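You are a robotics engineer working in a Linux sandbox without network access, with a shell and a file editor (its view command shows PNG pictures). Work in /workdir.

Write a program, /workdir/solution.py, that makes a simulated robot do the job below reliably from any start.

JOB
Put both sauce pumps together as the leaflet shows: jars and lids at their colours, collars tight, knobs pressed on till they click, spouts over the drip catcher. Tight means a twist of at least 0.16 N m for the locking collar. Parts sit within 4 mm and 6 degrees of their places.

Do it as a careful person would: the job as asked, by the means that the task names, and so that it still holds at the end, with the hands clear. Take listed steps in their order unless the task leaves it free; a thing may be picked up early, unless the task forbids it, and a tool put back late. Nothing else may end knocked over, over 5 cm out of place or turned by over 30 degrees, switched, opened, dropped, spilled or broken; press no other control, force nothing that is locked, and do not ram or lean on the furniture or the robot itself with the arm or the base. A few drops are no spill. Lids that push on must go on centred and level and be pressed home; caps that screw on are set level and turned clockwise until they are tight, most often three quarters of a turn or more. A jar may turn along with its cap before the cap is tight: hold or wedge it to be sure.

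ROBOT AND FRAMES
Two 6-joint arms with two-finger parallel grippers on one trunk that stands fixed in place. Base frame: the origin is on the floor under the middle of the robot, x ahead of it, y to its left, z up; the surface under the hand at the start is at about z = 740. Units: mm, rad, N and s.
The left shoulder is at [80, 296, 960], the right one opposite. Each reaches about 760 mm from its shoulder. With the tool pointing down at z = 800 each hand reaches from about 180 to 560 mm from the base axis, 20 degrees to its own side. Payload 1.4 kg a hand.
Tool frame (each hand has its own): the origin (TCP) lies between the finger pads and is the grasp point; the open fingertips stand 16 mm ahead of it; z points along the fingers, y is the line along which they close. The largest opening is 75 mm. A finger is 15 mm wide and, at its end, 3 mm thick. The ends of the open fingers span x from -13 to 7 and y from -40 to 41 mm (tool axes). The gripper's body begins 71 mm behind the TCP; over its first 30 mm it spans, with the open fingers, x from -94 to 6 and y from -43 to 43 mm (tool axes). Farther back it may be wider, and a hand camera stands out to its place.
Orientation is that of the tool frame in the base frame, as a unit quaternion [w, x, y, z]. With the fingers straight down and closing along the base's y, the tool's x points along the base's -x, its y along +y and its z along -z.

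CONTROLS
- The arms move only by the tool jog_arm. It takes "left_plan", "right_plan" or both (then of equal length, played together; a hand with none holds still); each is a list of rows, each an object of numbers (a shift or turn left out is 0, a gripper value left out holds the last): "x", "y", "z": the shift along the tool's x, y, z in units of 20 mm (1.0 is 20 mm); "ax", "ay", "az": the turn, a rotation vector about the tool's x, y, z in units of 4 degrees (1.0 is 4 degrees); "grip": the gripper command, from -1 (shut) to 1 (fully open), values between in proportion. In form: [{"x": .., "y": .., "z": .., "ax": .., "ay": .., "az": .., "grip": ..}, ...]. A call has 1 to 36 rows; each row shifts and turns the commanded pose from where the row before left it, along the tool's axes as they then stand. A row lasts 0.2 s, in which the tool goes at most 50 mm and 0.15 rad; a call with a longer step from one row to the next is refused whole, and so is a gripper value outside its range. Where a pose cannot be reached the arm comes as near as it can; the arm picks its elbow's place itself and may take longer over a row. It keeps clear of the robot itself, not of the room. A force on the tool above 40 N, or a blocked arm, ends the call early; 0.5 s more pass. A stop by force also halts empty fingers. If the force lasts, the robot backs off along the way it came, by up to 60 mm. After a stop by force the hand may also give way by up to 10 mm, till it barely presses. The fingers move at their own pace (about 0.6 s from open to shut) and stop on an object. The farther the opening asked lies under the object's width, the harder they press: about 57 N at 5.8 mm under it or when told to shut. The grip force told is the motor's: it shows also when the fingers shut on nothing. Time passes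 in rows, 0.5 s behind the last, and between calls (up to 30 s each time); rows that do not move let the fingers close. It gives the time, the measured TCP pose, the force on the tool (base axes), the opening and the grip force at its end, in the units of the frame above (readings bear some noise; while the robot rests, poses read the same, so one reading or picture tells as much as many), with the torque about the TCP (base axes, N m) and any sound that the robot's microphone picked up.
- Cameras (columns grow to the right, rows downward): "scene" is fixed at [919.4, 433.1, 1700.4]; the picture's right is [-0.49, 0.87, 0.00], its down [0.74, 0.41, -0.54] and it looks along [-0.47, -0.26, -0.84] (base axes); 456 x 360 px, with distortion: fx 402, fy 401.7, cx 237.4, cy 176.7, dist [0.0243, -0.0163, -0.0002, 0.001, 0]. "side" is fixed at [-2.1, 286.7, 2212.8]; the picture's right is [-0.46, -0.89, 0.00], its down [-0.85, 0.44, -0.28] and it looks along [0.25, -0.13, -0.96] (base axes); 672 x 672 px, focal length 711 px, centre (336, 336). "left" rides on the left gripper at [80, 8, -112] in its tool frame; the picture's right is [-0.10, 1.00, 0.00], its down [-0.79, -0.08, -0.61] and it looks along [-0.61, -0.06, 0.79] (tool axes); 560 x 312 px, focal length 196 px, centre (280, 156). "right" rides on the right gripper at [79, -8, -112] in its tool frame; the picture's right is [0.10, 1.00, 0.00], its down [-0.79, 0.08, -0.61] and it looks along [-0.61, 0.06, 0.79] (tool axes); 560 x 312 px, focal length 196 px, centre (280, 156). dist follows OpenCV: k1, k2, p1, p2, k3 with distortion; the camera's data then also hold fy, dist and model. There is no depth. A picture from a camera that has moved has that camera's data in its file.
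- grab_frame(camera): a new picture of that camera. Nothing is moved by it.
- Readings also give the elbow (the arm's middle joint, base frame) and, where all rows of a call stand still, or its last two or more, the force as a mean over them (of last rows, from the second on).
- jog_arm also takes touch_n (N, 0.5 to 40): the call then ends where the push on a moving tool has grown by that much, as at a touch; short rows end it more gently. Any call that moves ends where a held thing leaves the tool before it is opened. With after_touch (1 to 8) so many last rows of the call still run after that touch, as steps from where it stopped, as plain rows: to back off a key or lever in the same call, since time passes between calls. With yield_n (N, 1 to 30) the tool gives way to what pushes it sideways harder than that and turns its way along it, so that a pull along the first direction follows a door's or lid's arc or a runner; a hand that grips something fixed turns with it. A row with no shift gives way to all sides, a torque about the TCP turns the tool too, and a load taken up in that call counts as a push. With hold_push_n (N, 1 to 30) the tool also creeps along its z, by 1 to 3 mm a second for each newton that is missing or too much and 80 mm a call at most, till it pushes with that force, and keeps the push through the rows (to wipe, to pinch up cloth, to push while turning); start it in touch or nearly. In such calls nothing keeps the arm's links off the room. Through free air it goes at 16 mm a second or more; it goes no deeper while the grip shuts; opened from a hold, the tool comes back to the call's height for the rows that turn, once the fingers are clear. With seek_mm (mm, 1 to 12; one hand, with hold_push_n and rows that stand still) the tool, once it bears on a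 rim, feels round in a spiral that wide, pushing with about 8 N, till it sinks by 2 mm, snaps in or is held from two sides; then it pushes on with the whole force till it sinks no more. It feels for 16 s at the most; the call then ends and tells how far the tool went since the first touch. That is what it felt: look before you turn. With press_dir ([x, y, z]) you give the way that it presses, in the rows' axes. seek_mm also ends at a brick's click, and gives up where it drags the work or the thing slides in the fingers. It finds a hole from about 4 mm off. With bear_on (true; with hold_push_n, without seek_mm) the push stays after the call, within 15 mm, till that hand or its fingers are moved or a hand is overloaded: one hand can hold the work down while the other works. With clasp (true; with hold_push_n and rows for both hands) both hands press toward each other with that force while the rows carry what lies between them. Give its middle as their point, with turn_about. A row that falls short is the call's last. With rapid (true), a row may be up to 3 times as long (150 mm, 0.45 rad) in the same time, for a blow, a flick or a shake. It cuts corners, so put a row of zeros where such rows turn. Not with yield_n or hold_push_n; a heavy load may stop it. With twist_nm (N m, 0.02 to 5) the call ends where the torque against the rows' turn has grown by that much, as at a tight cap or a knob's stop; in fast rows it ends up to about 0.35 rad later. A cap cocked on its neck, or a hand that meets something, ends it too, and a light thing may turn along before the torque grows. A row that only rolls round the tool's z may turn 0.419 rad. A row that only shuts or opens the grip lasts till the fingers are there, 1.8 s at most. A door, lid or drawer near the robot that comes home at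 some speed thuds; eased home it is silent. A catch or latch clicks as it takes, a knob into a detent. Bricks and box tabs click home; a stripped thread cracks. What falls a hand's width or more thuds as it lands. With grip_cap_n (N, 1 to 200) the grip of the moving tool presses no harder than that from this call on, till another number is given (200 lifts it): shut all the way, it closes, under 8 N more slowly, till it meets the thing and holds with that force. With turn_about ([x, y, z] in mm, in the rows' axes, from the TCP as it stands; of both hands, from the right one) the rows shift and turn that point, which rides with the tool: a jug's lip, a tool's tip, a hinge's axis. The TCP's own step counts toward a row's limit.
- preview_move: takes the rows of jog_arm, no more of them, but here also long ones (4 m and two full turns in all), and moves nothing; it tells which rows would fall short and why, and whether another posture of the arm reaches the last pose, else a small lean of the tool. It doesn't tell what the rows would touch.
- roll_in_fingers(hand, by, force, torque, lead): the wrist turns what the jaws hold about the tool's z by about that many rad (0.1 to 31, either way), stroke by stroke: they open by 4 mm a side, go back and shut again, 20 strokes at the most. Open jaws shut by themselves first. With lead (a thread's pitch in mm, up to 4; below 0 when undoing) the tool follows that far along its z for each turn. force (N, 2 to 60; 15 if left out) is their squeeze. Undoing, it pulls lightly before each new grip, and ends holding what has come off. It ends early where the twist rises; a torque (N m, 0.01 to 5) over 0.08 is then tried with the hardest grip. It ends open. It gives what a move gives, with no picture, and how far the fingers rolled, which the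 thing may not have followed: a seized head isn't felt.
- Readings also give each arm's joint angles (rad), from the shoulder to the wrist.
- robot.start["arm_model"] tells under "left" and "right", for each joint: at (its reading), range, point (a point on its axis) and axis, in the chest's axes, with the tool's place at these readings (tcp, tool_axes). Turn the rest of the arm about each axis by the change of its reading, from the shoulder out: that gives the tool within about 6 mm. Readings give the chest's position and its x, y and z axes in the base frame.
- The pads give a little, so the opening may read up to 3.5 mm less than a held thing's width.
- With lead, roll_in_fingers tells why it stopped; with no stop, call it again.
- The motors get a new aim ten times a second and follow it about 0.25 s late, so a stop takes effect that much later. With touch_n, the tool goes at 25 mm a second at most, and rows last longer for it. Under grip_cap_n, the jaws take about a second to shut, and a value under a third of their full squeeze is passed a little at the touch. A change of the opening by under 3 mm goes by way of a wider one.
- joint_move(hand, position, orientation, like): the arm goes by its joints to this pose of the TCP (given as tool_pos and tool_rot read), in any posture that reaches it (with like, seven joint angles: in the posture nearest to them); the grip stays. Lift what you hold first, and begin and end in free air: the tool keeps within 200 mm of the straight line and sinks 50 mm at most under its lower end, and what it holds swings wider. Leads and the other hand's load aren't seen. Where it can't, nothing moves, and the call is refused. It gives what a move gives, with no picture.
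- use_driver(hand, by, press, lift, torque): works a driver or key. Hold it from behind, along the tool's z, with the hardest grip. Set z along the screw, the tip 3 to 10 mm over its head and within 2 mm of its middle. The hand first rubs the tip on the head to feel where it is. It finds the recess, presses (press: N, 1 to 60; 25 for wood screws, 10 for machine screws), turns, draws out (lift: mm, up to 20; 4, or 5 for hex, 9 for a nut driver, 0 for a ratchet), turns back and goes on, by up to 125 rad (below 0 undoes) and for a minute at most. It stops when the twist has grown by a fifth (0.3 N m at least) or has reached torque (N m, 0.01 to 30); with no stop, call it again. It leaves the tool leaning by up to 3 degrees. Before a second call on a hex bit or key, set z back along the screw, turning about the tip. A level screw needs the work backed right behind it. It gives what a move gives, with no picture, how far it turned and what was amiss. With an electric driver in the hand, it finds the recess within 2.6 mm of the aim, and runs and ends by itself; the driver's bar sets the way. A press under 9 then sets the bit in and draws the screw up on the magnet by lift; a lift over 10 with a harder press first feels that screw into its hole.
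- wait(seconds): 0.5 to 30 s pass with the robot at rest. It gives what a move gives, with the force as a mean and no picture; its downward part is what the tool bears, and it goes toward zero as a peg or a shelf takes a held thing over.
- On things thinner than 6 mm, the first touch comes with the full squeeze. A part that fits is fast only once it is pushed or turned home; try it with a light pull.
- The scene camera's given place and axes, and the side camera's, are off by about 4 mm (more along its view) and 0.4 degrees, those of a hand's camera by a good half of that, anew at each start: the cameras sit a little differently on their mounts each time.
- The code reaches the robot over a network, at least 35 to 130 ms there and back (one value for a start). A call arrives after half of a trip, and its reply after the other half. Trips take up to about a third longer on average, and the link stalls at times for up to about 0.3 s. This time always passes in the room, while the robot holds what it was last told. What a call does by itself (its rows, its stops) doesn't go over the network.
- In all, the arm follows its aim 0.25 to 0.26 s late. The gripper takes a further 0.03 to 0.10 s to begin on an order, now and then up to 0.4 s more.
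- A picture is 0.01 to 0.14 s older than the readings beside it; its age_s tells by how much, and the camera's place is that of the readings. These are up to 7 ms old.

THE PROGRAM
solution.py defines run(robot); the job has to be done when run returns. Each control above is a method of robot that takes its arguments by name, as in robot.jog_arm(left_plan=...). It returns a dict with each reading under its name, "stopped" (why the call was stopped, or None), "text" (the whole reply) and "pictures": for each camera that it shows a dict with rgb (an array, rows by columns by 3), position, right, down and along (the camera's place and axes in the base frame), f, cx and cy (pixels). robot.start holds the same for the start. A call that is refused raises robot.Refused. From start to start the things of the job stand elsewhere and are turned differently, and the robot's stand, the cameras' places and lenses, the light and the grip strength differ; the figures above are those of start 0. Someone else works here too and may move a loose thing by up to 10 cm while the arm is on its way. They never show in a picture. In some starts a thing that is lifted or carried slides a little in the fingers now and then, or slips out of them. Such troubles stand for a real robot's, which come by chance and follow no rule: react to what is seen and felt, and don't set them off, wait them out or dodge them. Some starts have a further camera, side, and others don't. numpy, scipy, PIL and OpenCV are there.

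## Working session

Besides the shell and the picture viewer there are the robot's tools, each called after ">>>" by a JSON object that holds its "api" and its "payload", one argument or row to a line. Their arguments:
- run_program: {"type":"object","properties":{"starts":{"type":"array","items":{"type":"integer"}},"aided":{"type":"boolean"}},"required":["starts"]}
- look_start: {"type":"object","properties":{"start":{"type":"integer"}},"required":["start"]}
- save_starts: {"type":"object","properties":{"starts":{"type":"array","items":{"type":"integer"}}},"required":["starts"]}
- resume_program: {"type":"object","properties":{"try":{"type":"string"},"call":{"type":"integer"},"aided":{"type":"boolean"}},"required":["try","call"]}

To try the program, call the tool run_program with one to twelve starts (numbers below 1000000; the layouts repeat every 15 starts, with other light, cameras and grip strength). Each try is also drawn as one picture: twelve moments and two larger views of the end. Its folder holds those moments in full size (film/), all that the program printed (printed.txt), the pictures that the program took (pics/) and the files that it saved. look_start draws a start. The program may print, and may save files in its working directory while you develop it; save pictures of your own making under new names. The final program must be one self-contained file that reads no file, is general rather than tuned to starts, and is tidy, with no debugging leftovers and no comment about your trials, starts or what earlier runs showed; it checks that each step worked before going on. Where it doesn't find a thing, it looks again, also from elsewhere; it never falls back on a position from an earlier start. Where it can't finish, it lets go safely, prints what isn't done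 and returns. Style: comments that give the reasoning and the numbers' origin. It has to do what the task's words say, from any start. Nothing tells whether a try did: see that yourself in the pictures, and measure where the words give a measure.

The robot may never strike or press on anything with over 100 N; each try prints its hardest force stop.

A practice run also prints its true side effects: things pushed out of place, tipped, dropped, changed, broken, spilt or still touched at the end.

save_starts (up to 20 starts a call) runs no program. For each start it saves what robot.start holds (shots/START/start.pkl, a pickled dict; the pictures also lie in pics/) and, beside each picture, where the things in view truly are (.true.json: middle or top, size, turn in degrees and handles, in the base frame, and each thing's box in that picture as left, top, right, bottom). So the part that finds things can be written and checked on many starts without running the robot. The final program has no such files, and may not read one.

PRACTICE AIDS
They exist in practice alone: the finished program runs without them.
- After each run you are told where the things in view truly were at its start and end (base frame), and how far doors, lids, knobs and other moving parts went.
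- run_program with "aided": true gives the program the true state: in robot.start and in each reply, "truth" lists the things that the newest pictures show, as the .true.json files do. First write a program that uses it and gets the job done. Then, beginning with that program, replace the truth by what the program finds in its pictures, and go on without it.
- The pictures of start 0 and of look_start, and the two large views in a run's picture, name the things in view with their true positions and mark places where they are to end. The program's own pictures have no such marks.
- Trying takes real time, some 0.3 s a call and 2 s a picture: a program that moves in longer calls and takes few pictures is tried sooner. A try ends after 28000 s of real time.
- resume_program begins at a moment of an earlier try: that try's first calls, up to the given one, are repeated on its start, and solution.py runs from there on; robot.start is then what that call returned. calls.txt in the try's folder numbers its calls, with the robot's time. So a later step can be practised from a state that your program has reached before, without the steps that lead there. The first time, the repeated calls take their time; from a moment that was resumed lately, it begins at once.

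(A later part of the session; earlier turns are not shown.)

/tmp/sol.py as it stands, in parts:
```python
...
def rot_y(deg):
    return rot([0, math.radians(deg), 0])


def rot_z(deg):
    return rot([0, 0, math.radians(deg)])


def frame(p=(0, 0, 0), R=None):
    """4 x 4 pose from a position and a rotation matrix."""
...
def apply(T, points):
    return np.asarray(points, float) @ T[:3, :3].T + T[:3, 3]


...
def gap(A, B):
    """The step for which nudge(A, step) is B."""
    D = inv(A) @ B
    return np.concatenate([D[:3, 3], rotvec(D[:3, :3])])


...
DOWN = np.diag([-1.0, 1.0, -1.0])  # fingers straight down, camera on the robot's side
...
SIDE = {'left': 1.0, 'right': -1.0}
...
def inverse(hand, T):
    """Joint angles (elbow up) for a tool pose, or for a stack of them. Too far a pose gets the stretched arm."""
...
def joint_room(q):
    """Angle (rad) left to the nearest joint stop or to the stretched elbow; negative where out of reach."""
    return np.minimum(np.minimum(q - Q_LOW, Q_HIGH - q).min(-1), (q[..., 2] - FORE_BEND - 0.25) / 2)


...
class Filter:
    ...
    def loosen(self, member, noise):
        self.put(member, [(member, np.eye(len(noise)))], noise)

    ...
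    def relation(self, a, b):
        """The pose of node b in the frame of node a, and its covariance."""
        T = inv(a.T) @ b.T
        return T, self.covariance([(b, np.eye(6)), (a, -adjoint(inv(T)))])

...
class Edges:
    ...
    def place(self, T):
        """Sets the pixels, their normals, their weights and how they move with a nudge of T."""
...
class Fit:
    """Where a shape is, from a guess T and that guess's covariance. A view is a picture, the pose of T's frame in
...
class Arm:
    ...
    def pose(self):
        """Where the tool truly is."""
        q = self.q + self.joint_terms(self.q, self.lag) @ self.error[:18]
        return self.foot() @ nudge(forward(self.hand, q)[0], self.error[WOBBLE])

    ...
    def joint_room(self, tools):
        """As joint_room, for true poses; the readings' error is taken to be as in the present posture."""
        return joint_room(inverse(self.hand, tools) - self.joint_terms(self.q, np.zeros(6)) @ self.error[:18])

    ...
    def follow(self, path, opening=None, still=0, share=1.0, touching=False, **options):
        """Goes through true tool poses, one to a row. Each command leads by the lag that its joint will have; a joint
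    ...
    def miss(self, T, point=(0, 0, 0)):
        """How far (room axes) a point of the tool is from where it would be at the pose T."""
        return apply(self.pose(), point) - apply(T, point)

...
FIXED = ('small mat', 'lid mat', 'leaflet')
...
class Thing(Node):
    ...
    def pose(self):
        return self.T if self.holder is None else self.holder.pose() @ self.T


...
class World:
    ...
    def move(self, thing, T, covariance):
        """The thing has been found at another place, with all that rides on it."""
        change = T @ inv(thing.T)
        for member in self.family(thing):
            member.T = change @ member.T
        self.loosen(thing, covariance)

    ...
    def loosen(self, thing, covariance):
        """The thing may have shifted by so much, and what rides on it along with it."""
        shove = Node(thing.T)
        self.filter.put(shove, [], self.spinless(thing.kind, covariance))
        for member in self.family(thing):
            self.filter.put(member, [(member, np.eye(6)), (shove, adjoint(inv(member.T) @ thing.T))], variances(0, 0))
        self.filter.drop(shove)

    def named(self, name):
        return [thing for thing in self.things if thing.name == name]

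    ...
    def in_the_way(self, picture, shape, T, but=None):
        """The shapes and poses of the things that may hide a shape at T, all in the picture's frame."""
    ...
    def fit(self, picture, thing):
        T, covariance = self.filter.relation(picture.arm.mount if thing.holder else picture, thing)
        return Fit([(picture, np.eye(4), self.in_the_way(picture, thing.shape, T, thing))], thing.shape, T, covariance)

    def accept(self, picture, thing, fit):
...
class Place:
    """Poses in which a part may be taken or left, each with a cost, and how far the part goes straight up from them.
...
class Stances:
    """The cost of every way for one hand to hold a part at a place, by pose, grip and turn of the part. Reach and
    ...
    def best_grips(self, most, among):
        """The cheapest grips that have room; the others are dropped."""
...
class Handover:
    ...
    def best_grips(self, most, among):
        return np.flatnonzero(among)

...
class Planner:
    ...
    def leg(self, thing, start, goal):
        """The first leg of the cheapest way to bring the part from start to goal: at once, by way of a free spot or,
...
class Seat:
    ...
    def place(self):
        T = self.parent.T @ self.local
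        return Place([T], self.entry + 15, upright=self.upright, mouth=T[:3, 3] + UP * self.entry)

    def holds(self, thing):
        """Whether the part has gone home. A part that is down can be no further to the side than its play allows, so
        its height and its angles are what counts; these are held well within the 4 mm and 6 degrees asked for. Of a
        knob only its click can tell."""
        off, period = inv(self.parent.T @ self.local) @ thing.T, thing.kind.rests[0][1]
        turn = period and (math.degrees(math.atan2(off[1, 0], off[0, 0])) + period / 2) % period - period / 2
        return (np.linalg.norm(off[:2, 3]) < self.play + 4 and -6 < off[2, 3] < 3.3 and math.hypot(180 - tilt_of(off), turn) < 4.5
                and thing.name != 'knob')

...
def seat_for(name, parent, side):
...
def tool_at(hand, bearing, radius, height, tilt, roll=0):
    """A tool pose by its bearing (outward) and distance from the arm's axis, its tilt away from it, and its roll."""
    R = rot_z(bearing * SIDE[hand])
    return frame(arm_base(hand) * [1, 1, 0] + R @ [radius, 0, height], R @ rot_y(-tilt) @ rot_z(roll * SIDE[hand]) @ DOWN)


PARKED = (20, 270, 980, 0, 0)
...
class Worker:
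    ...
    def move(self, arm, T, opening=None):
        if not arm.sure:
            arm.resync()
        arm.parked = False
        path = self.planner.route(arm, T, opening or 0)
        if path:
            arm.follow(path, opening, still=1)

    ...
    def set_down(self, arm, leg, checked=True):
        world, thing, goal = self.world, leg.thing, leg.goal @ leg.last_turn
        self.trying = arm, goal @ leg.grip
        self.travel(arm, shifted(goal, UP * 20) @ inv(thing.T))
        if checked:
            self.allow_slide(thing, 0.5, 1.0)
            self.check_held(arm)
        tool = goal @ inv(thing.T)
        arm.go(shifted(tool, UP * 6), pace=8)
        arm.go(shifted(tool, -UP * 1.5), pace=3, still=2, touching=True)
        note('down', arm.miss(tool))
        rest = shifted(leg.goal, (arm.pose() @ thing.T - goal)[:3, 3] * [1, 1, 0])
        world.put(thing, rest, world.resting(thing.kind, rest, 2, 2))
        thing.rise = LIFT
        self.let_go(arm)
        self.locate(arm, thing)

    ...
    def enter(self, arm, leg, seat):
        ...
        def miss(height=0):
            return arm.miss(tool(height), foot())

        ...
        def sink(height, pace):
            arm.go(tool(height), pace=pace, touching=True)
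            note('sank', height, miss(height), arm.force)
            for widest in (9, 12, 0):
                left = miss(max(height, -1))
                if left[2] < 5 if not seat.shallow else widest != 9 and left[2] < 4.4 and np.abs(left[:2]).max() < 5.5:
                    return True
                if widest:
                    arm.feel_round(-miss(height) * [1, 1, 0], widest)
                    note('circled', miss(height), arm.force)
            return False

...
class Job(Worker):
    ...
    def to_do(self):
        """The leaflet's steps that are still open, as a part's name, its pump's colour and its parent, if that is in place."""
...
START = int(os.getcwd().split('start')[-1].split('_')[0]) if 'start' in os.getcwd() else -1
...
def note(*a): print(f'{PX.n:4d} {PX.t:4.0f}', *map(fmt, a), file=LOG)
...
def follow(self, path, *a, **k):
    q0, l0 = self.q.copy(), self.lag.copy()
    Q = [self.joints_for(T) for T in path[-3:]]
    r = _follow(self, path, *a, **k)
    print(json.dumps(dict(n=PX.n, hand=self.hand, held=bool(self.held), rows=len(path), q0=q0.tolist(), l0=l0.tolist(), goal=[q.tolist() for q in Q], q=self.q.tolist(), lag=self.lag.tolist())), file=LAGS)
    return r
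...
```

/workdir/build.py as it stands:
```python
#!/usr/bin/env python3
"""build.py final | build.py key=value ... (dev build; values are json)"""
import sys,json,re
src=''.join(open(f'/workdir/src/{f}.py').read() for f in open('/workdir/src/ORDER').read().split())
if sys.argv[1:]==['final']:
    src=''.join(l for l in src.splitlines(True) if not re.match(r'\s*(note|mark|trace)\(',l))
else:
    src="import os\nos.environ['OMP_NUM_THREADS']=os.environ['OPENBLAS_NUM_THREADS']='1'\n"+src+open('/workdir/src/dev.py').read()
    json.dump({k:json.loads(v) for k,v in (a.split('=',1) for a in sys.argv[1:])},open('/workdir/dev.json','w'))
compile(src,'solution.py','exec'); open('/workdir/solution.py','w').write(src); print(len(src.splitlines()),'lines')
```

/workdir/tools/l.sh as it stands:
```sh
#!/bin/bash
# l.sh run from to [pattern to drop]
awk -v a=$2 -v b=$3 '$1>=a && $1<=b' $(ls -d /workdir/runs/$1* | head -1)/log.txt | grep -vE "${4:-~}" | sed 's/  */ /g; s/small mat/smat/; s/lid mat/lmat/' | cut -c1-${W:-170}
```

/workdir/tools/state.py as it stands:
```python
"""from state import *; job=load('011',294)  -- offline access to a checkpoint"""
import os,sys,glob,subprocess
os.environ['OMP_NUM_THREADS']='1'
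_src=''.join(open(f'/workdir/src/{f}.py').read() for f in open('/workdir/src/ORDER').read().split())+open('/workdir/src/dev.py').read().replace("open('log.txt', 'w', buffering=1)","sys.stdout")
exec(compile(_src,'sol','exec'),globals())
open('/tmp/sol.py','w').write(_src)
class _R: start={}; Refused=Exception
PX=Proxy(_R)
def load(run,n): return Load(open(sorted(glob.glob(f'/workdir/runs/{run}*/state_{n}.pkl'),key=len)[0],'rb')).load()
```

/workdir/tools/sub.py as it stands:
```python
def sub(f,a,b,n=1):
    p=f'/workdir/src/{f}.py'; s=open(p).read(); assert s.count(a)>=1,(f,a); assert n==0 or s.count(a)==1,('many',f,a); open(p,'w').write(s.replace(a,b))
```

```bash
cd /workdir/tools; python3 - <<'EOF'
from sub import sub
sub('world', '''        T, covariance = self.filter.relation(picture.arm.mount if thing.holder else picture, thing)
        return Fit([(picture, np.eye(4), self.in_the_way(picture, thing.shape, T, thing))], thing.shape, T, covariance)
''', '''        """A held part that has slid down by some 5 mm would still fit along its upright edges, so that is tried as well."""
        T, covariance = self.filter.relation(picture.arm.mount if thing.holder else picture, thing)
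        views = [(picture, np.eye(4), self.in_the_way(picture, thing.shape, T, thing))]
        fit = Fit(views, thing.shape, T, covariance)
        if thing.holder and fit.count > 40:
            slide = np.r_[5 * thing.pose()[2, :3], 0, 0, 0]
            slid = Fit(views, thing.shape, T, covariance + np.outer(slide, slide))
            if slid.score > fit.score + 0.06:
                note('SLID', fit.score, slid.score)
                self.loosen(thing, np.outer(slide, slide))
                return slid
        return fit
''')
sub('skills', '''                left = miss(max(height, -1))
                if left[2] < 5 if not seat.shallow else widest != 9 and left[2] < 4.4 and np.abs(left[:2]).max() < 5.5:
                    return True
''', '''                if seat.is_down(miss(max(height, -1)), widest != 9, height < 0):
                    return True
''')
sub('seats', '''    def holds(self, thing):''', '''    def is_down(self, miss, circled, last):
        """Whether the hand has got low enough, going by how far it is from its aim. Well inside a deep seat, a part that
        has been worked down and still seems a little high can be let go; it may have slid in the fingers."""
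        if self.shallow:
            return circled and miss[2] < 4.4 and np.abs(miss[:2]).max() < 5.5
        return miss[2] < (np.clip(self.entry / 3, 5, 10) if circled and last else 5)

    def holds(self, thing):''')
sub('skills', '''        note('down', arm.miss(tool))
''', '''        note('down', arm.miss(tool))
        if arm.miss(tool)[2] > 3:  # it has touched early, and the arm must not spring when the fingers open
            arm.follow([arm.pose()], still=1, touching=True)
''')
EOF
cat > dbg.py <<'EOF'
from state import *
import sys
job=load(sys.argv[1],int(sys.argv[2])); w=job.world; P=job.planner
name,colour,parent=job.to_do()[0]
for t in w.things:
    if not t.parent and t.name not in FIXED: print(t.name, apply(t.T,t.shape.middle), 'z-axis', t.T[:3,2].round(2).tolist(), 'x', t.T[:3,0].round(2).tolist()) if t.name==name or len(sys.argv)>3 else None
seat=seat_for(name,parent,w.red_side*(1 if colour=='red' else -1))
part=min([t for t in w.named(name) if not t.parent],key=lambda t:np.linalg.norm((t.T-parent.T@seat.local)[:2,3]))
start,goal=Place([part.T],part.rise),seat.place()
print('goal',goal.poses[0][:3,3],'rise',part.rise)
for hand in SIDE:
    a,b=Stances(P,hand,part,start,True),Stances(P,hand,part,goal,False)
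    print(hand,'grips',len(a.grips.tools),'reach first',np.isfinite(a.best).sum(),'last',np.isfinite(b.best).sum(),'both',np.isfinite(a.best+b.best).sum(), 'with room',len(a.best_grips(60,True)),len(b.best_grips(60,True)))
t=time.time(); leg=P.leg(part,start,goal); print(leg and (leg.hand,leg.final,bool(leg.onward),leg.cost,leg.goal[:3,3]),time.time()-t)
EOF
python3 dbg.py 032_start16 462; python3 dbg.py 032_start18 238; python3 dbg.py 032_start20 305;  python3 dbg.py 032_start20 188
```

```text
plunger [601.3 -78.1 792.1] z-axis [0.0, 0.0, 1.0] x [1.0, 0.0, -0.0]
plunger [444.2 -42.7 757.1] z-axis [0.92, 0.38, -0.07] x [-0.07, -0.01, -1.0]
goal [463.6 213.9 822.6] rise 22.0
left grips 1108 reach first 200 last 616 both 0 with room 60 60
right grips 1108 reach first 124 last 102 both 0 with room 60 60
None 11.002032041549683
body [663.3 633.9 791.5] z-axis [0.0, 0.0, 1.0] x [0.76, 0.65, -0.0]
body [377.9 567.8 763.4] z-axis [0.78, 0.6, -0.17] x [0.13, 0.11, 0.99]
goal [418.2 148.5 751.6] rise 22.0
left grips 965 reach first 46 last 257 both 0 with room 18 60
right grips 965 reach first 0 last 72 both 0 with room 0 21
None 4.99024224281311
ball [ 552.5 -136.6  755.1] z-axis [-0.0, -0.0, 1.0] x [1.0, 0.0, 0.0]
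ball [ 614.6 -322.4  754.6] z-axis [0.0, 0.0, 1.0] x [1.0, -0.0, -0.0]
goal [477.4 152.5 868.2] rise 22.0
left grips 6 reach first 2 last 6 both 2 with room 0 6
right grips 6 reach first 6 last 6 both 6 with room 6 3
('right', True, False, np.float64(1.8044321537017822), array([477.4, 152.5, 868.2])) 0.15799260139465332
yellow lid [543.7 254.3 764.2] z-axis [-0.0, -0.0, 1.0] x [-0.02, -1.0, -0.0]
goal [454.7  50.5 833.8] rise 22.0
left grips 666 reach first 107 last 146 both 104 with room 60 0
right grips 666 reach first 0 last 114 both 0 with room 0 0
None 2.2483160495758057
```

```bash
cd /workdir; W=210 bash tools/l.sh 032_start28 670 712 'MARK' | head -34; echo; W=190 bash tools/l.sh 032_start28 195 203 'MARK';  W=190 bash tools/l.sh 032_start28 293 300 'MARK'; W=190 bash tools/l.sh 032_start28 456 465 'MARK'
```

```text
 670 1079 tighten 0.10 -0.43 30.50
 671 1080 tighten 0.13 -0.45 31.60
 672 1081 tighten 0.30 -0.45 30.90
 673 1082 tighten 0.50 -0.45 31.30
 673 1082 turned 1091 0.50 39.30 [ 1.3 -0.1 -0.3]
 675 1084 LEG collar [ 180.9 -264.4 745.2] right False False 6.70 39.60
 678 1093 << jog_arm {'right hand out of reach, approached as far as the arm can': "row 6 (row 6: the arm would meet the robot's body; short by 27.0 mm and 0.052 rad)"}
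 678 1093 TROUBLE the right arm was stopped: out of reach
 678 1093 LEG collar [ 180.9 -264.4 745.2] right False False 6.70 39.60
 680 1096 << jog_arm {'right hand out of reach, approached as far as the arm can': "row 1 (row 1: the arm would meet the robot's body; short by 10.0 mm and 0.122 rad)"}
 680 1096 TROUBLE the right arm was stopped: out of reach
 680 1096 LEG collar [ 180.9 -264.4 745.2] right False False 7.70 39.60
 682 1099 << jog_arm {'right hand out of reach, approached as far as the arm can': "row 1 (row 1: the arm would meet the robot's body; short by 34.0 mm and 0.105 rad)"}
 682 1099 TROUBLE the right arm was stopped: out of reach
 682 1099 LEG collar [ 180.9 -264.4 745.2] right False False 7.70 39.60
 683 1102 << jog_arm {'right hand out of reach, approached as far as the arm can': "row 1 (row 1: the arm would meet the robot's body; short by 7.0 mm and 0.122 rad)"}
 683 1102 TROUBLE the right arm was stopped: out of reach
 683 1102 LEG collar [ 180.9 -264.4 745.2] right False False 8.20 39.60
 685 1105 fit smat:0.57/103/s0.7 collar:0.43/120/s0.4
 685 1105 change [-0.3 0.2 -0.1][0.2 0.2 0.1]
 686 1106 << jog_arm {'right hand out of reach, approached as far as the arm can': "row 2 (row 2: the arm would meet the robot's body; short by 4.0 mm and 0.0 rad)"}
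 687 1108 TROUBLE the right arm was stopped: out of reach
 687 1108 LEG collar [ 181. -264.1 745.2] right False False 8.20 39.60
 689 1114 << jog_arm {'right hand out of reach, approached as far as the arm can': "row 14 (row 14: the arm would meet the robot's body; short by 31.0 mm and 0.0 rad)"}
 689 1114 TROUBLE the right arm was stopped: out of reach
 689 1114 LEG collar [ 181. -264.1 745.2] left False False 8.70 39.60
 694 1126 fit smat:0.54/148/s0.8 collar:0.53/97/s0.6
 694 1126 change [-0.9 -0.9 -0.2][-0.1 -0.1 -0.1]
 695 1129 at [3.8 0. 6.2]
 696 1129 fit smat:0.56/13/s0.2! collar:0.00/0!
 696 1129 seen [ 3.9 -0. 6.2]
 697 1130 << jog_arm {'left hand out of reach, approached as far as the arm can': "row 1 (row 1: the arm would meet the robot's body; short by 3.0 mm and 0.017 rad)"}
 698 1131 TROUBLE the left arm was stopped: out of reach
 698 1131 LEG collar [ 182.3 -264.4 745.2] right False False 8.70 39.60

 196 315 HEARD set()
 197 315 fit lmat:0.62/225/s0.8 stand:0.69/360/s0.6 body:0.69/139/s0.7 yellow jar:0.37/6/s0.3! yellow lid:0.62/217/s1.8
 197 315 SITS 0.62 216.59 [ 0.9 0.8 -1.5][-1.5 0.1 0.2]
 197 315 LEG ball [173.4 -30.8 747.2] left False False 6.60 13.80
 200 325 fit smat:0.65/93/s1.6 ball:0.00/0!
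 201 325 fit smat:0.66/90/s1.0 ball:0.00/0!
 201 325 TROUBLE the ball was lost from sight
 295 457 FOUND in 8 missing [] loose stand(296,119)t0 collar(204,-198)t1 collar(178,-265)t16 knob(354,-379)t0 knob(351,-229)t0 plunger(451,-53)t0 plunger(451,-123)t0 spout(506,-186)t99 spout
 295 457 LEG ball [173.1 -31.5 747.6] right False False 6.60 13.80
 298 476 fit smat:0.55/120/s1.0 ball:0.00/0!
 299 476 fit smat:0.54/119/s0.7 ball:0.00/0!
 299 476 TROUBLE the ball was lost from sight
 457 718 HEARD set()
 457 718 LEG plunger [450.2 -53.3 747.5] left True False 0.50 9.80
 461 727 fit smat:0.49/358/s0.8 plunger:0.67/103/s0.9
 461 727 change [ 1.4 1.2 -0.3][ 0.1 -0. -0. ]
 462 730 at [-1.9 -1.3 1.2]
 463 730 fit smat:0.50/338/s2.4 plunger:0.22/106/s0.5!
 464 732 TROUBLE the plunger was lost from sight
```

```bash
cd /workdir; W=170 bash tools/l.sh 032_start22 140 216 'MARK|FOUND|change|seen|settled' | head -40; W=170 bash tools/l.sh 032_start22 250 400 'MARK|FOUND|change|seen|settled' | head -32
```

```text
 140 214 width 29.40 29.60 55.10
 142 215 fit lmat:0.49/51/s1.5 body:0.59/324/s1.3
 142 215 in hand [1.2 0.2 1.6][-0.2 0.5 -0.1]
 144 220 fit smat:0.59/237/s1.4 stand:0.50/138/s2.6 body:0.38/326/s2.0 yellow jar:0.54/31/s1.6
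 146 221 fit smat:0.58/211/s1.1 stand:0.49/145/s0.4 body:0.47/323/s3.0 yellow jar:0.57/58/s0.5
 147 222 over [-0. -0.5 4.6]
 148 224 sank 73 [-0.1 -2.2 -0.2] [-0.4 -0.2 0.4]
 149 225 sank 64 [-0.3 -2.2 -1.2] [0.3 0.3 1.2]
 150 228 sank -4 [-0.5 -2.3 5.9] [ 2.1 -1.5 4.5]
 152 231 HEARD set()
 153 231 fit smat:0.60/221/s1.6 stand:0.61/280/s1.3 body:0.63/206/s1.4 yellow jar:0.59/212/s2.9
 153 231 SITS 0.63 205.73 [-0.2 -0.2 0.9][-0.2 0.5 -1.1]
 153 231 LEG red lid [312.7 261.9 759.9] left True False 0.80 56
 156 235 fit lmat:0.57/260/s2.0 red lid:0.67/301/s1.6
 157 237 at [-0.3 0.3 -0.4]
 158 237 fit lmat:0.50/202/s0.8 red lid:0.72/284/s2.0
 159 239 width 55.10 56 55.60
 161 240 fit lmat:0.53/209/s1.4 red lid:0.70/252/s0.2
 161 240 in hand [0.7 0. 1.2][ 0.2 0.4 -0.3]
 162 242 << jog_arm {'stopped': 'stopped in row 8 (left hand): the held thing left the tool'}
 164 245 HEARD set()
 165 245 fit lmat:0.55/357/s1.4 stand:0.65/449/s1.6 body:0.83/138/s0.6 red jar:0.48/11/s0.3! red lid:0.36/278/s0.7!
 165 245 SITS 0.36 277.58 [0. 0. 0.][ 0. 0. -0.]
 168 248 fit lmat:0.46/395/s0.9 stand:0.72/340/s1.4 body:0.81/140/s0.6 red jar:0.19/6/s0.0! red lid:0.67/65/s1.6
 168 248 SITS 0.67 64.87 [-1.7 -2. -7.9][-2.6 1. -0.6]
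 170 250 fit lmat:0.53/360/s1.0 stand:0.76/344/s0.9 body:0.78/151/s0.6 red jar:0.59/63/s1.1 red lid:0.54/322/s1.9
 170 250 SITS 0.54 322.37 [ 5.7 -6.7 -0.3][-0.5 4.4 -0.3]
 170 250 TROUBLE the red lid does not sit right
 209 300 LEG red lid [317.8 316.2 759.1] left True False 1.30 56
 213 310 fit lmat:0.50/327/s3.0 red lid:0.31/277/s1.4!
 214 310 fit lmat:0.51/326/s0.9 red lid:0.32/277/s0.5!
 214 310 TROUBLE the red lid was lost from sight
 252 356 LEG red lid [317.2 312.9 759. ] left True False 1.40 56
 256 373 fit lmat:0.48/321/s3.8 red lid:0.37/290/s1.5!
 257 373 fit lmat:0.49/321/s1.0 red lid:0.38/290/s0.5!
 257 373 TROUBLE the red lid was lost from sight
 293 418 LEG red lid [318. 313.2 759.4] left True False 1.70 56
 297 431 fit lmat:0.52/276/s1.1 red lid:0.37/300/s1.1!
 298 431 fit lmat:0.51/279/s0.7 red lid:0.40/300/s0.6
 298 431 TROUBLE the red lid was lost from sight
 334 476 LEG red lid [317. 313. 759.6] left True False 2.30 56
 338 493 fit lmat:0.51/202/s1.7 red lid:0.49/295/s0.7
 339 496 at [-1. -0.4 0. ]
 340 496 fit lmat:0.48/166/s2.4 red lid:0.35/281/s1.7!
 342 498 width 0.00 56 42.30
 344 501 TROUBLE the red lid was lost from sight
 378 544 LEG red lid [314. 333.3 749.3] left True False 2.00 56
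 382 554 fit lmat:0.55/359/s0.9 red lid:0.80/300/s0.7
 383 557 at [-2.4 -0.8 1.4]
 384 557 fit lmat:0.53/294/s1.4 red lid:0.76/287/s0.8
 389 563 width 55.10 56 54.40
 391 564 fit lmat:0.53/256/s1.7 red lid:0.73/253/s0.5
 391 564 in hand [ 1.4 0. -2.1][ 0. -0.1 0.2]
 393 567 fit lmat:0.62/282/s1.7 stand:0.66/429/s3.1 body:0.43/73/s0.8 red jar:0.43/88/s0.4 red lid:0.64/256/s1.1
 395 568 fit lmat:0.65/255/s2.6 stand:0.65/418/s0.9 body:0.49/82/s0.9 red jar:0.51/35/s0.4 red lid:0.65/256/s0.7
 397 571 over [ 0.6 -0.4 3.5]
 398 573 sank 13 [ 1.4 -0.6 0. ] [0.3 0.1 1.2]
 399 574 sank 4 [ 0.6 -0.8 -0.4] [-1.3 0.6 0. ]
 400 575 sank -4 [ 1.6 -1. 2.2] [ 2.4 -1.9 4.2]
```

```bash
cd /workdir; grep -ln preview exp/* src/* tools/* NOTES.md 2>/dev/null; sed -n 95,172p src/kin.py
```

```text
src/x3.py
NOTES.md

def quat_to_matrix(q):
    w, x, y, z = unit(q)
    return np.array([[1 - 2 * (y * y + z * z), 2 * (x * y - w * z), 2 * (x * z + w * y)],
                     [2 * (x * y + w * z), 1 - 2 * (x * x + z * z), 2 * (y * z - w * x)],
                     [2 * (x * z - w * y), 2 * (y * z + w * x), 1 - 2 * (x * x + y * y)]])


def matrix_to_quat(R):
    v = rotvec(R)
    a = np.linalg.norm(v)
    return [math.cos(a / 2), *(v * (math.sin(a / 2) / a if a > 1e-9 else 0.5))]


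def wrap(deg):
    return (deg + 180) % 360 - 180


DOWN = np.diag([-1.0, 1.0, -1.0])  # fingers straight down, camera on the robot's side

# Link lengths read off robot.start["arm_model"]; both arms are alike, and angles are used in the left arm's sense.
SIDE = {'left': 1.0, 'right': -1.0}
SHOULDER_OFF, UPPER, FORE, FORE_BEND = 20.0, 264.0, math.hypot(245, 60), math.atan2(60, 245)
WRIST, TCP_IN_WRIST = 74.0, np.array([44.0, 0.0, 166.3])
Q_LOW = np.array([-2.58, -1.536, 0.035, -1.536, 0.035, -2.059])
Q_HIGH = np.array([2.58, 2.059, 3.054, 1.536, 3.107, 2.059])


def arm_base(hand):
    return np.array([60.0, 300.0 * SIDE[hand], 960.0])


def forward(hand, q):
    """Tool pose at the six joint angles, and a point and the axis of each joint."""
    c, s = math.cos(q[0]), math.sin(q[0])
    out, side = np.array([c, -s, 0.0]), np.array([s, c, 0.0])
    base = arm_base(hand)
    shoulder = base + SHOULDER_OFF * out
    elbow = shoulder + UPPER * (math.sin(q[1]) * out + math.cos(q[1]) * UP)
    a = q[1] + q[2] - math.pi / 2 - FORE_BEND
    knuckle = elbow + FORE * (math.cos(a) * out - math.sin(a) * UP)
    pitch = q[1] + q[2] + q[3] - math.pi
    down = -math.sin(pitch) * out - math.cos(pitch) * UP
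    ahead = math.cos(pitch) * out - math.sin(pitch) * UP
    wrist = knuckle + WRIST * down
    b = q[4] - math.pi / 2
    z = math.cos(b) * down + math.sin(b) * side
    y0 = math.cos(b) * side - math.sin(b) * down
    x = -math.cos(q[5]) * ahead - math.sin(q[5]) * y0
    y = math.cos(q[5]) * y0 - math.sin(q[5]) * ahead
    R = np.array([x, y, z]).T
    return (frame(wrist + R @ TCP_IN_WRIST, R), np.array([base, shoulder, elbow, knuckle, wrist, wrist]),
            np.array([-UP, side, side, side, ahead, -z]))


def inverse(hand, T):
    """Joint angles (elbow up) for a tool pose, or for a stack of them. Too far a pose gets the stretched arm."""
    x, y, z = T[..., :3, 0], T[..., :3, 1], T[..., :3, 2]
    w = T[..., :3, 3] - TCP_IN_WRIST[0] * x - TCP_IN_WRIST[2] * z - arm_base(hand)
    q0 = -np.arctan2(w[..., 1], w[..., 0])
    c, s = np.cos(q0), np.sin(q0)
    pitch = np.arctan2(s * z[..., 1] - c * z[..., 0], -z[..., 2])
    b = np.arcsin(np.clip(s * z[..., 0] + c * z[..., 1], -1, 1))
    r = np.hypot(w[..., 0], w[..., 1]) - SHOULDER_OFF + WRIST * np.sin(pitch)
    h = w[..., 2] + WRIST * np.cos(pitch)
    d = np.clip(np.hypot(r, h), 30, UPPER + FORE - 1e-6)
    q1 = np.arctan2(r, h) - np.arccos((UPPER ** 2 + d * d - FORE ** 2) / (2 * UPPER * d))
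    q2 = math.pi + FORE_BEND - np.arccos((UPPER ** 2 + FORE ** 2 - d * d) / (2 * UPPER * FORE))
    ahead = np.stack([np.cos(pitch) * c, -np.cos(pitch) * s, -np.sin(pitch)], -1)
    q5 = np.arctan2(-(ahead * y).sum(-1), -(ahead * x).sum(-1))
    return np.stack([q0, q1, q2, pitch + math.pi - q1 - q2, b + math.pi / 2, q5], -1)


def joint_room(q):
    """Angle (rad) left to the nearest joint stop or to the stretched elbow; negative where out of reach."""
    return np.minimum(np.minimum(q - Q_LOW, Q_HIGH - q).min(-1), (q[..., 2] - FORE_BEND - 0.25) / 2)
```

```bash
cd /workdir; cat > exp/prev.py <<'EOF'
rng=np.random.default_rng(START); out=open('prev.jsonl','w',buffering=1)
for arm in job.world.arms.values():
    job.move(arm, tool_at(arm.hand,*PARKED), 30)
t0=time.time(); n=0
while n<900 and time.time()-t0<270:
    arm=job.world.arms[rng.choice(['left','right'])]
    y=SIDE[arm.hand]*rng.uniform(-120,560); z=rng.choice([rng.uniform(750,800),rng.uniform(750,1100)])
    a=rng.uniform(0,360); R=rot_z(a)@rot_y(rng.uniform(0,50))@rot_z(rng.uniform(0,360))@DOWN
    if rng.random()<.6: p0,d=np.array([340,y,z]),np.array([-6.,0,0])
    else: p0,d=np.array([rng.uniform(165,240),y,925]),np.array([0,0,-5.])
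    Ts=np.array([frame(p0+k*d,R) for k in range(36)])
    ok=joint_room(inverse(arm.hand,Ts))>0.02
    m=int(np.argmin(ok)) if not ok.all() else 36
    if m<22: continue
    rows=[]; at=arm.aim
    for T in Ts[:m]:
        s=gap(at,T); at=T
        rows.append(dict(zip(('x','y','z','ax','ay','az'),map(float,np.r_[s[:3]/20,np.degrees(s[3:])/4]))))
    try: r=PX.r.preview_move(**{arm.hand+'_plan':rows})
    except PX.Refused as e: print(e); continue
    n+=1
    print(json.dumps(dict(hand=arm.hand,T=Ts[0].tolist(),d=d.tolist(),m=m,text=r['text'])),file=out)
EOF
./build.py calls=1400 minutes=8 trace=0 script='"/workdir/exp/prev.py"'
```

```text
2837 lines
```

>>> {"api": "run_program", "payload": {
  "starts": [13,2],
  "aided": true
}}

```text
start 13: the program ran to its end; ended at 86 s after 904 calls; force stops 0; side effects: none; picture: runs/033_start13/film.png
truly, at the start (base frame, mm): pump stand middle [296.0, 118.0, 766.0], turned -18.0 degrees; drip catcher middle [183.0, 488.0, 755.0], turned 87.0 degrees; red sauce jar middle [327.0, 420.0, 790.0], turned -90.0 degrees; pump body middle [606.0, 552.0, 792.0], turned 152.0 degrees; red jar lid middle [270.0, 295.0, 764.0], turned -90.0 degrees; valve ball middle [174.0, -32.0, 747.0], turned -65.0 degrees; pump spring middle [220.0, -382.0, 762.0], turned 52.0 degrees; pump plunger middle [450.0, -55.0, 792.0], turned -90.0 degrees; pump spout middle [505.0, -190.0, 754.0], turned 164.0 degrees; yellow sauce jar middle [288.0, 636.0, 782.0], turned -71.0 degrees; pump body middle [484.0, 437.0, 800.0], turned 152.0 degrees; yellow jar lid middle [413.0, 295.0, 764.0], turned -90.0 degrees; valve ball middle [266.0, -60.0, 755.0], turned -174.0 degrees; pump spring middle [498.0, 159.0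, 762.0], turned -12.0 degrees; pump plunger middle [450.0, -125.0, 792.0], turned -90.0 degrees; pump spout middle [483.0, -320.0, 750.0], turned 121.0 degrees
truly, at the end (base frame, mm): pump stand middle [296.0, 118.0, 766.0], turned -18.0 degrees; drip catcher middle [183.0, 488.0, 755.0], turned 87.0 degrees; red sauce jar middle [327.0, 420.0, 790.0], turned -90.0 degrees; pump body middle [606.0, 552.0, 792.0], turned 152.0 degrees; red jar lid middle [270.0, 295.0, 764.0], turned -90.0 degrees; valve ball middle [174.0, -32.0, 747.0], turned -65.0 degrees; pump spring middle [220.0, -382.0, 762.0], turned 52.0 degrees; pump plunger middle [450.0, -55.0, 792.0], turned -90.0 degrees; pump spout middle [505.0, -190.0, 754.0], turned 164.0 degrees; yellow sauce jar middle [288.0, 636.0, 782.0], turned -71.0 degrees; pump body middle [484.0, 437.0, 800.0], turned 152.0 degrees; yellow jar lid middle [413.0, 295.0, 764.0], turned -90.0 degrees; valve ball middle [266.0, -60.0, 755.0], turned -174.0 degrees; pump spring middle [498.0, 159.0, 762.0], turned -12.0 degrees; pump plunger middle [450.0, -125.0, 792.0], turned -90.0 degrees; pump spout middle [483.0, -320.0, 750.0], turned 121.0 degrees

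start 2: the program ran to its end; ended at 69 s after 904 calls; force stops 0; side effects: none; picture: runs/033_start2/film.png
truly, at the start (base frame, mm): pump stand middle [432.0, 181.0, 766.0], turned -87.0 degrees; drip catcher middle [277.0, 505.0, 757.0], turned -90.0 degrees; red sauce jar middle [365.0, 505.0, 790.0], turned -162.0 degrees; pump body middle [490.0, 655.0, 792.0], turned -79.0 degrees; red jar lid middle [320.0, 345.0, 764.0], turned -90.0 degrees; valve ball middle [326.0, -313.0, 747.0], turned 97.0 degrees; pump spring middle [245.0, 73.0, 750.0], turned -7.0 degrees; pump plunger middle [500.0, -5.0, 792.0], turned -90.0 degrees; pump spout middle [661.0, -211.0, 748.0], turned -14.0 degrees; yellow sauce jar middle [334.0, 685.0, 782.0], turned -6.0 degrees; pump body middle [609.0, 470.0, 792.0], turned -20.0 degrees; yellow jar lid middle [463.0, 345.0, 764.0], turned -90.0 degrees; valve ball middle [280.0, 85.0, 747.0], turned 26.0 degrees; pump spring middle [302.0, 62.0, 750.0], turned -176.0 degrees; pump plunger middle [500.0, -75.0, 792.0], turned -90.0 degrees; pump spout middle [580.0, -342.0, 748.0], turned 50.0 degrees
truly, at the end (base frame, mm): pump stand middle [432.0, 181.0, 766.0], turned -87.0 degrees; drip catcher middle [277.0, 505.0, 757.0], turned -90.0 degrees; red sauce jar middle [365.0, 505.0, 790.0], turned -162.0 degrees; pump body middle [490.0, 655.0, 792.0], turned -79.0 degrees; red jar lid middle [320.0, 345.0, 764.0], turned -90.0 degrees; valve ball middle [326.0, -313.0, 747.0], turned 97.0 degrees; pump spring middle [245.0, 73.0, 750.0], turned -7.0 degrees; pump plunger middle [500.0, -5.0, 792.0], turned -90.0 degrees; pump spout middle [661.0, -211.0, 748.0], turned -14.0 degrees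; yellow sauce jar middle [334.0, 685.0, 782.0], turned -6.0 degrees; pump body middle [609.0, 470.0, 792.0], turned -20.0 degrees; yellow jar lid middle [463.0, 345.0, 764.0], turned -90.0 degrees; valve ball middle [280.0, 85.0, 747.0], turned 26.0 degrees; pump spring middle [302.0, 62.0, 750.0], turned -176.0 degrees; pump plunger middle [500.0, -75.0, 792.0], turned -90.0 degrees; pump spout middle [580.0, -342.0, 748.0], turned 50.0 degrees
```

```bash
cd /workdir; ls; wc -l src/*.py; cat src/ORDER; ls runs | tail -20
```

```text
build.py
dev.json
exp
pics
runs
shots
solution.py
src
start0
tools
view
   222 src/arm.py
    99 src/dev.py
    42 src/explore_lib.py
    81 src/filter.py
   278 src/find.py
    83 src/grips.py
    86 src/hand.py
    92 src/job.py
   196 src/kin.py
    96 src/parts.py
   370 src/plan.py
    84 src/seats.py
   140 src/shape.py
   473 src/skills.py
   319 src/view.py
   216 src/world.py
    42 src/x1.py
    69 src/x2.py
    59 src/x3.py
  3047 total
kin filter shape view hand arm parts grips world find plan seats skills job
029_start11
030_start0
030_start1
030_start13
030_start2
030_start4
030_start7
030_start8
030_start9
031_start4
032_start16
032_start17
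032_start18
032_start20
032_start21
032_start22
032_start24
032_start28
033_start13
033_start2
```

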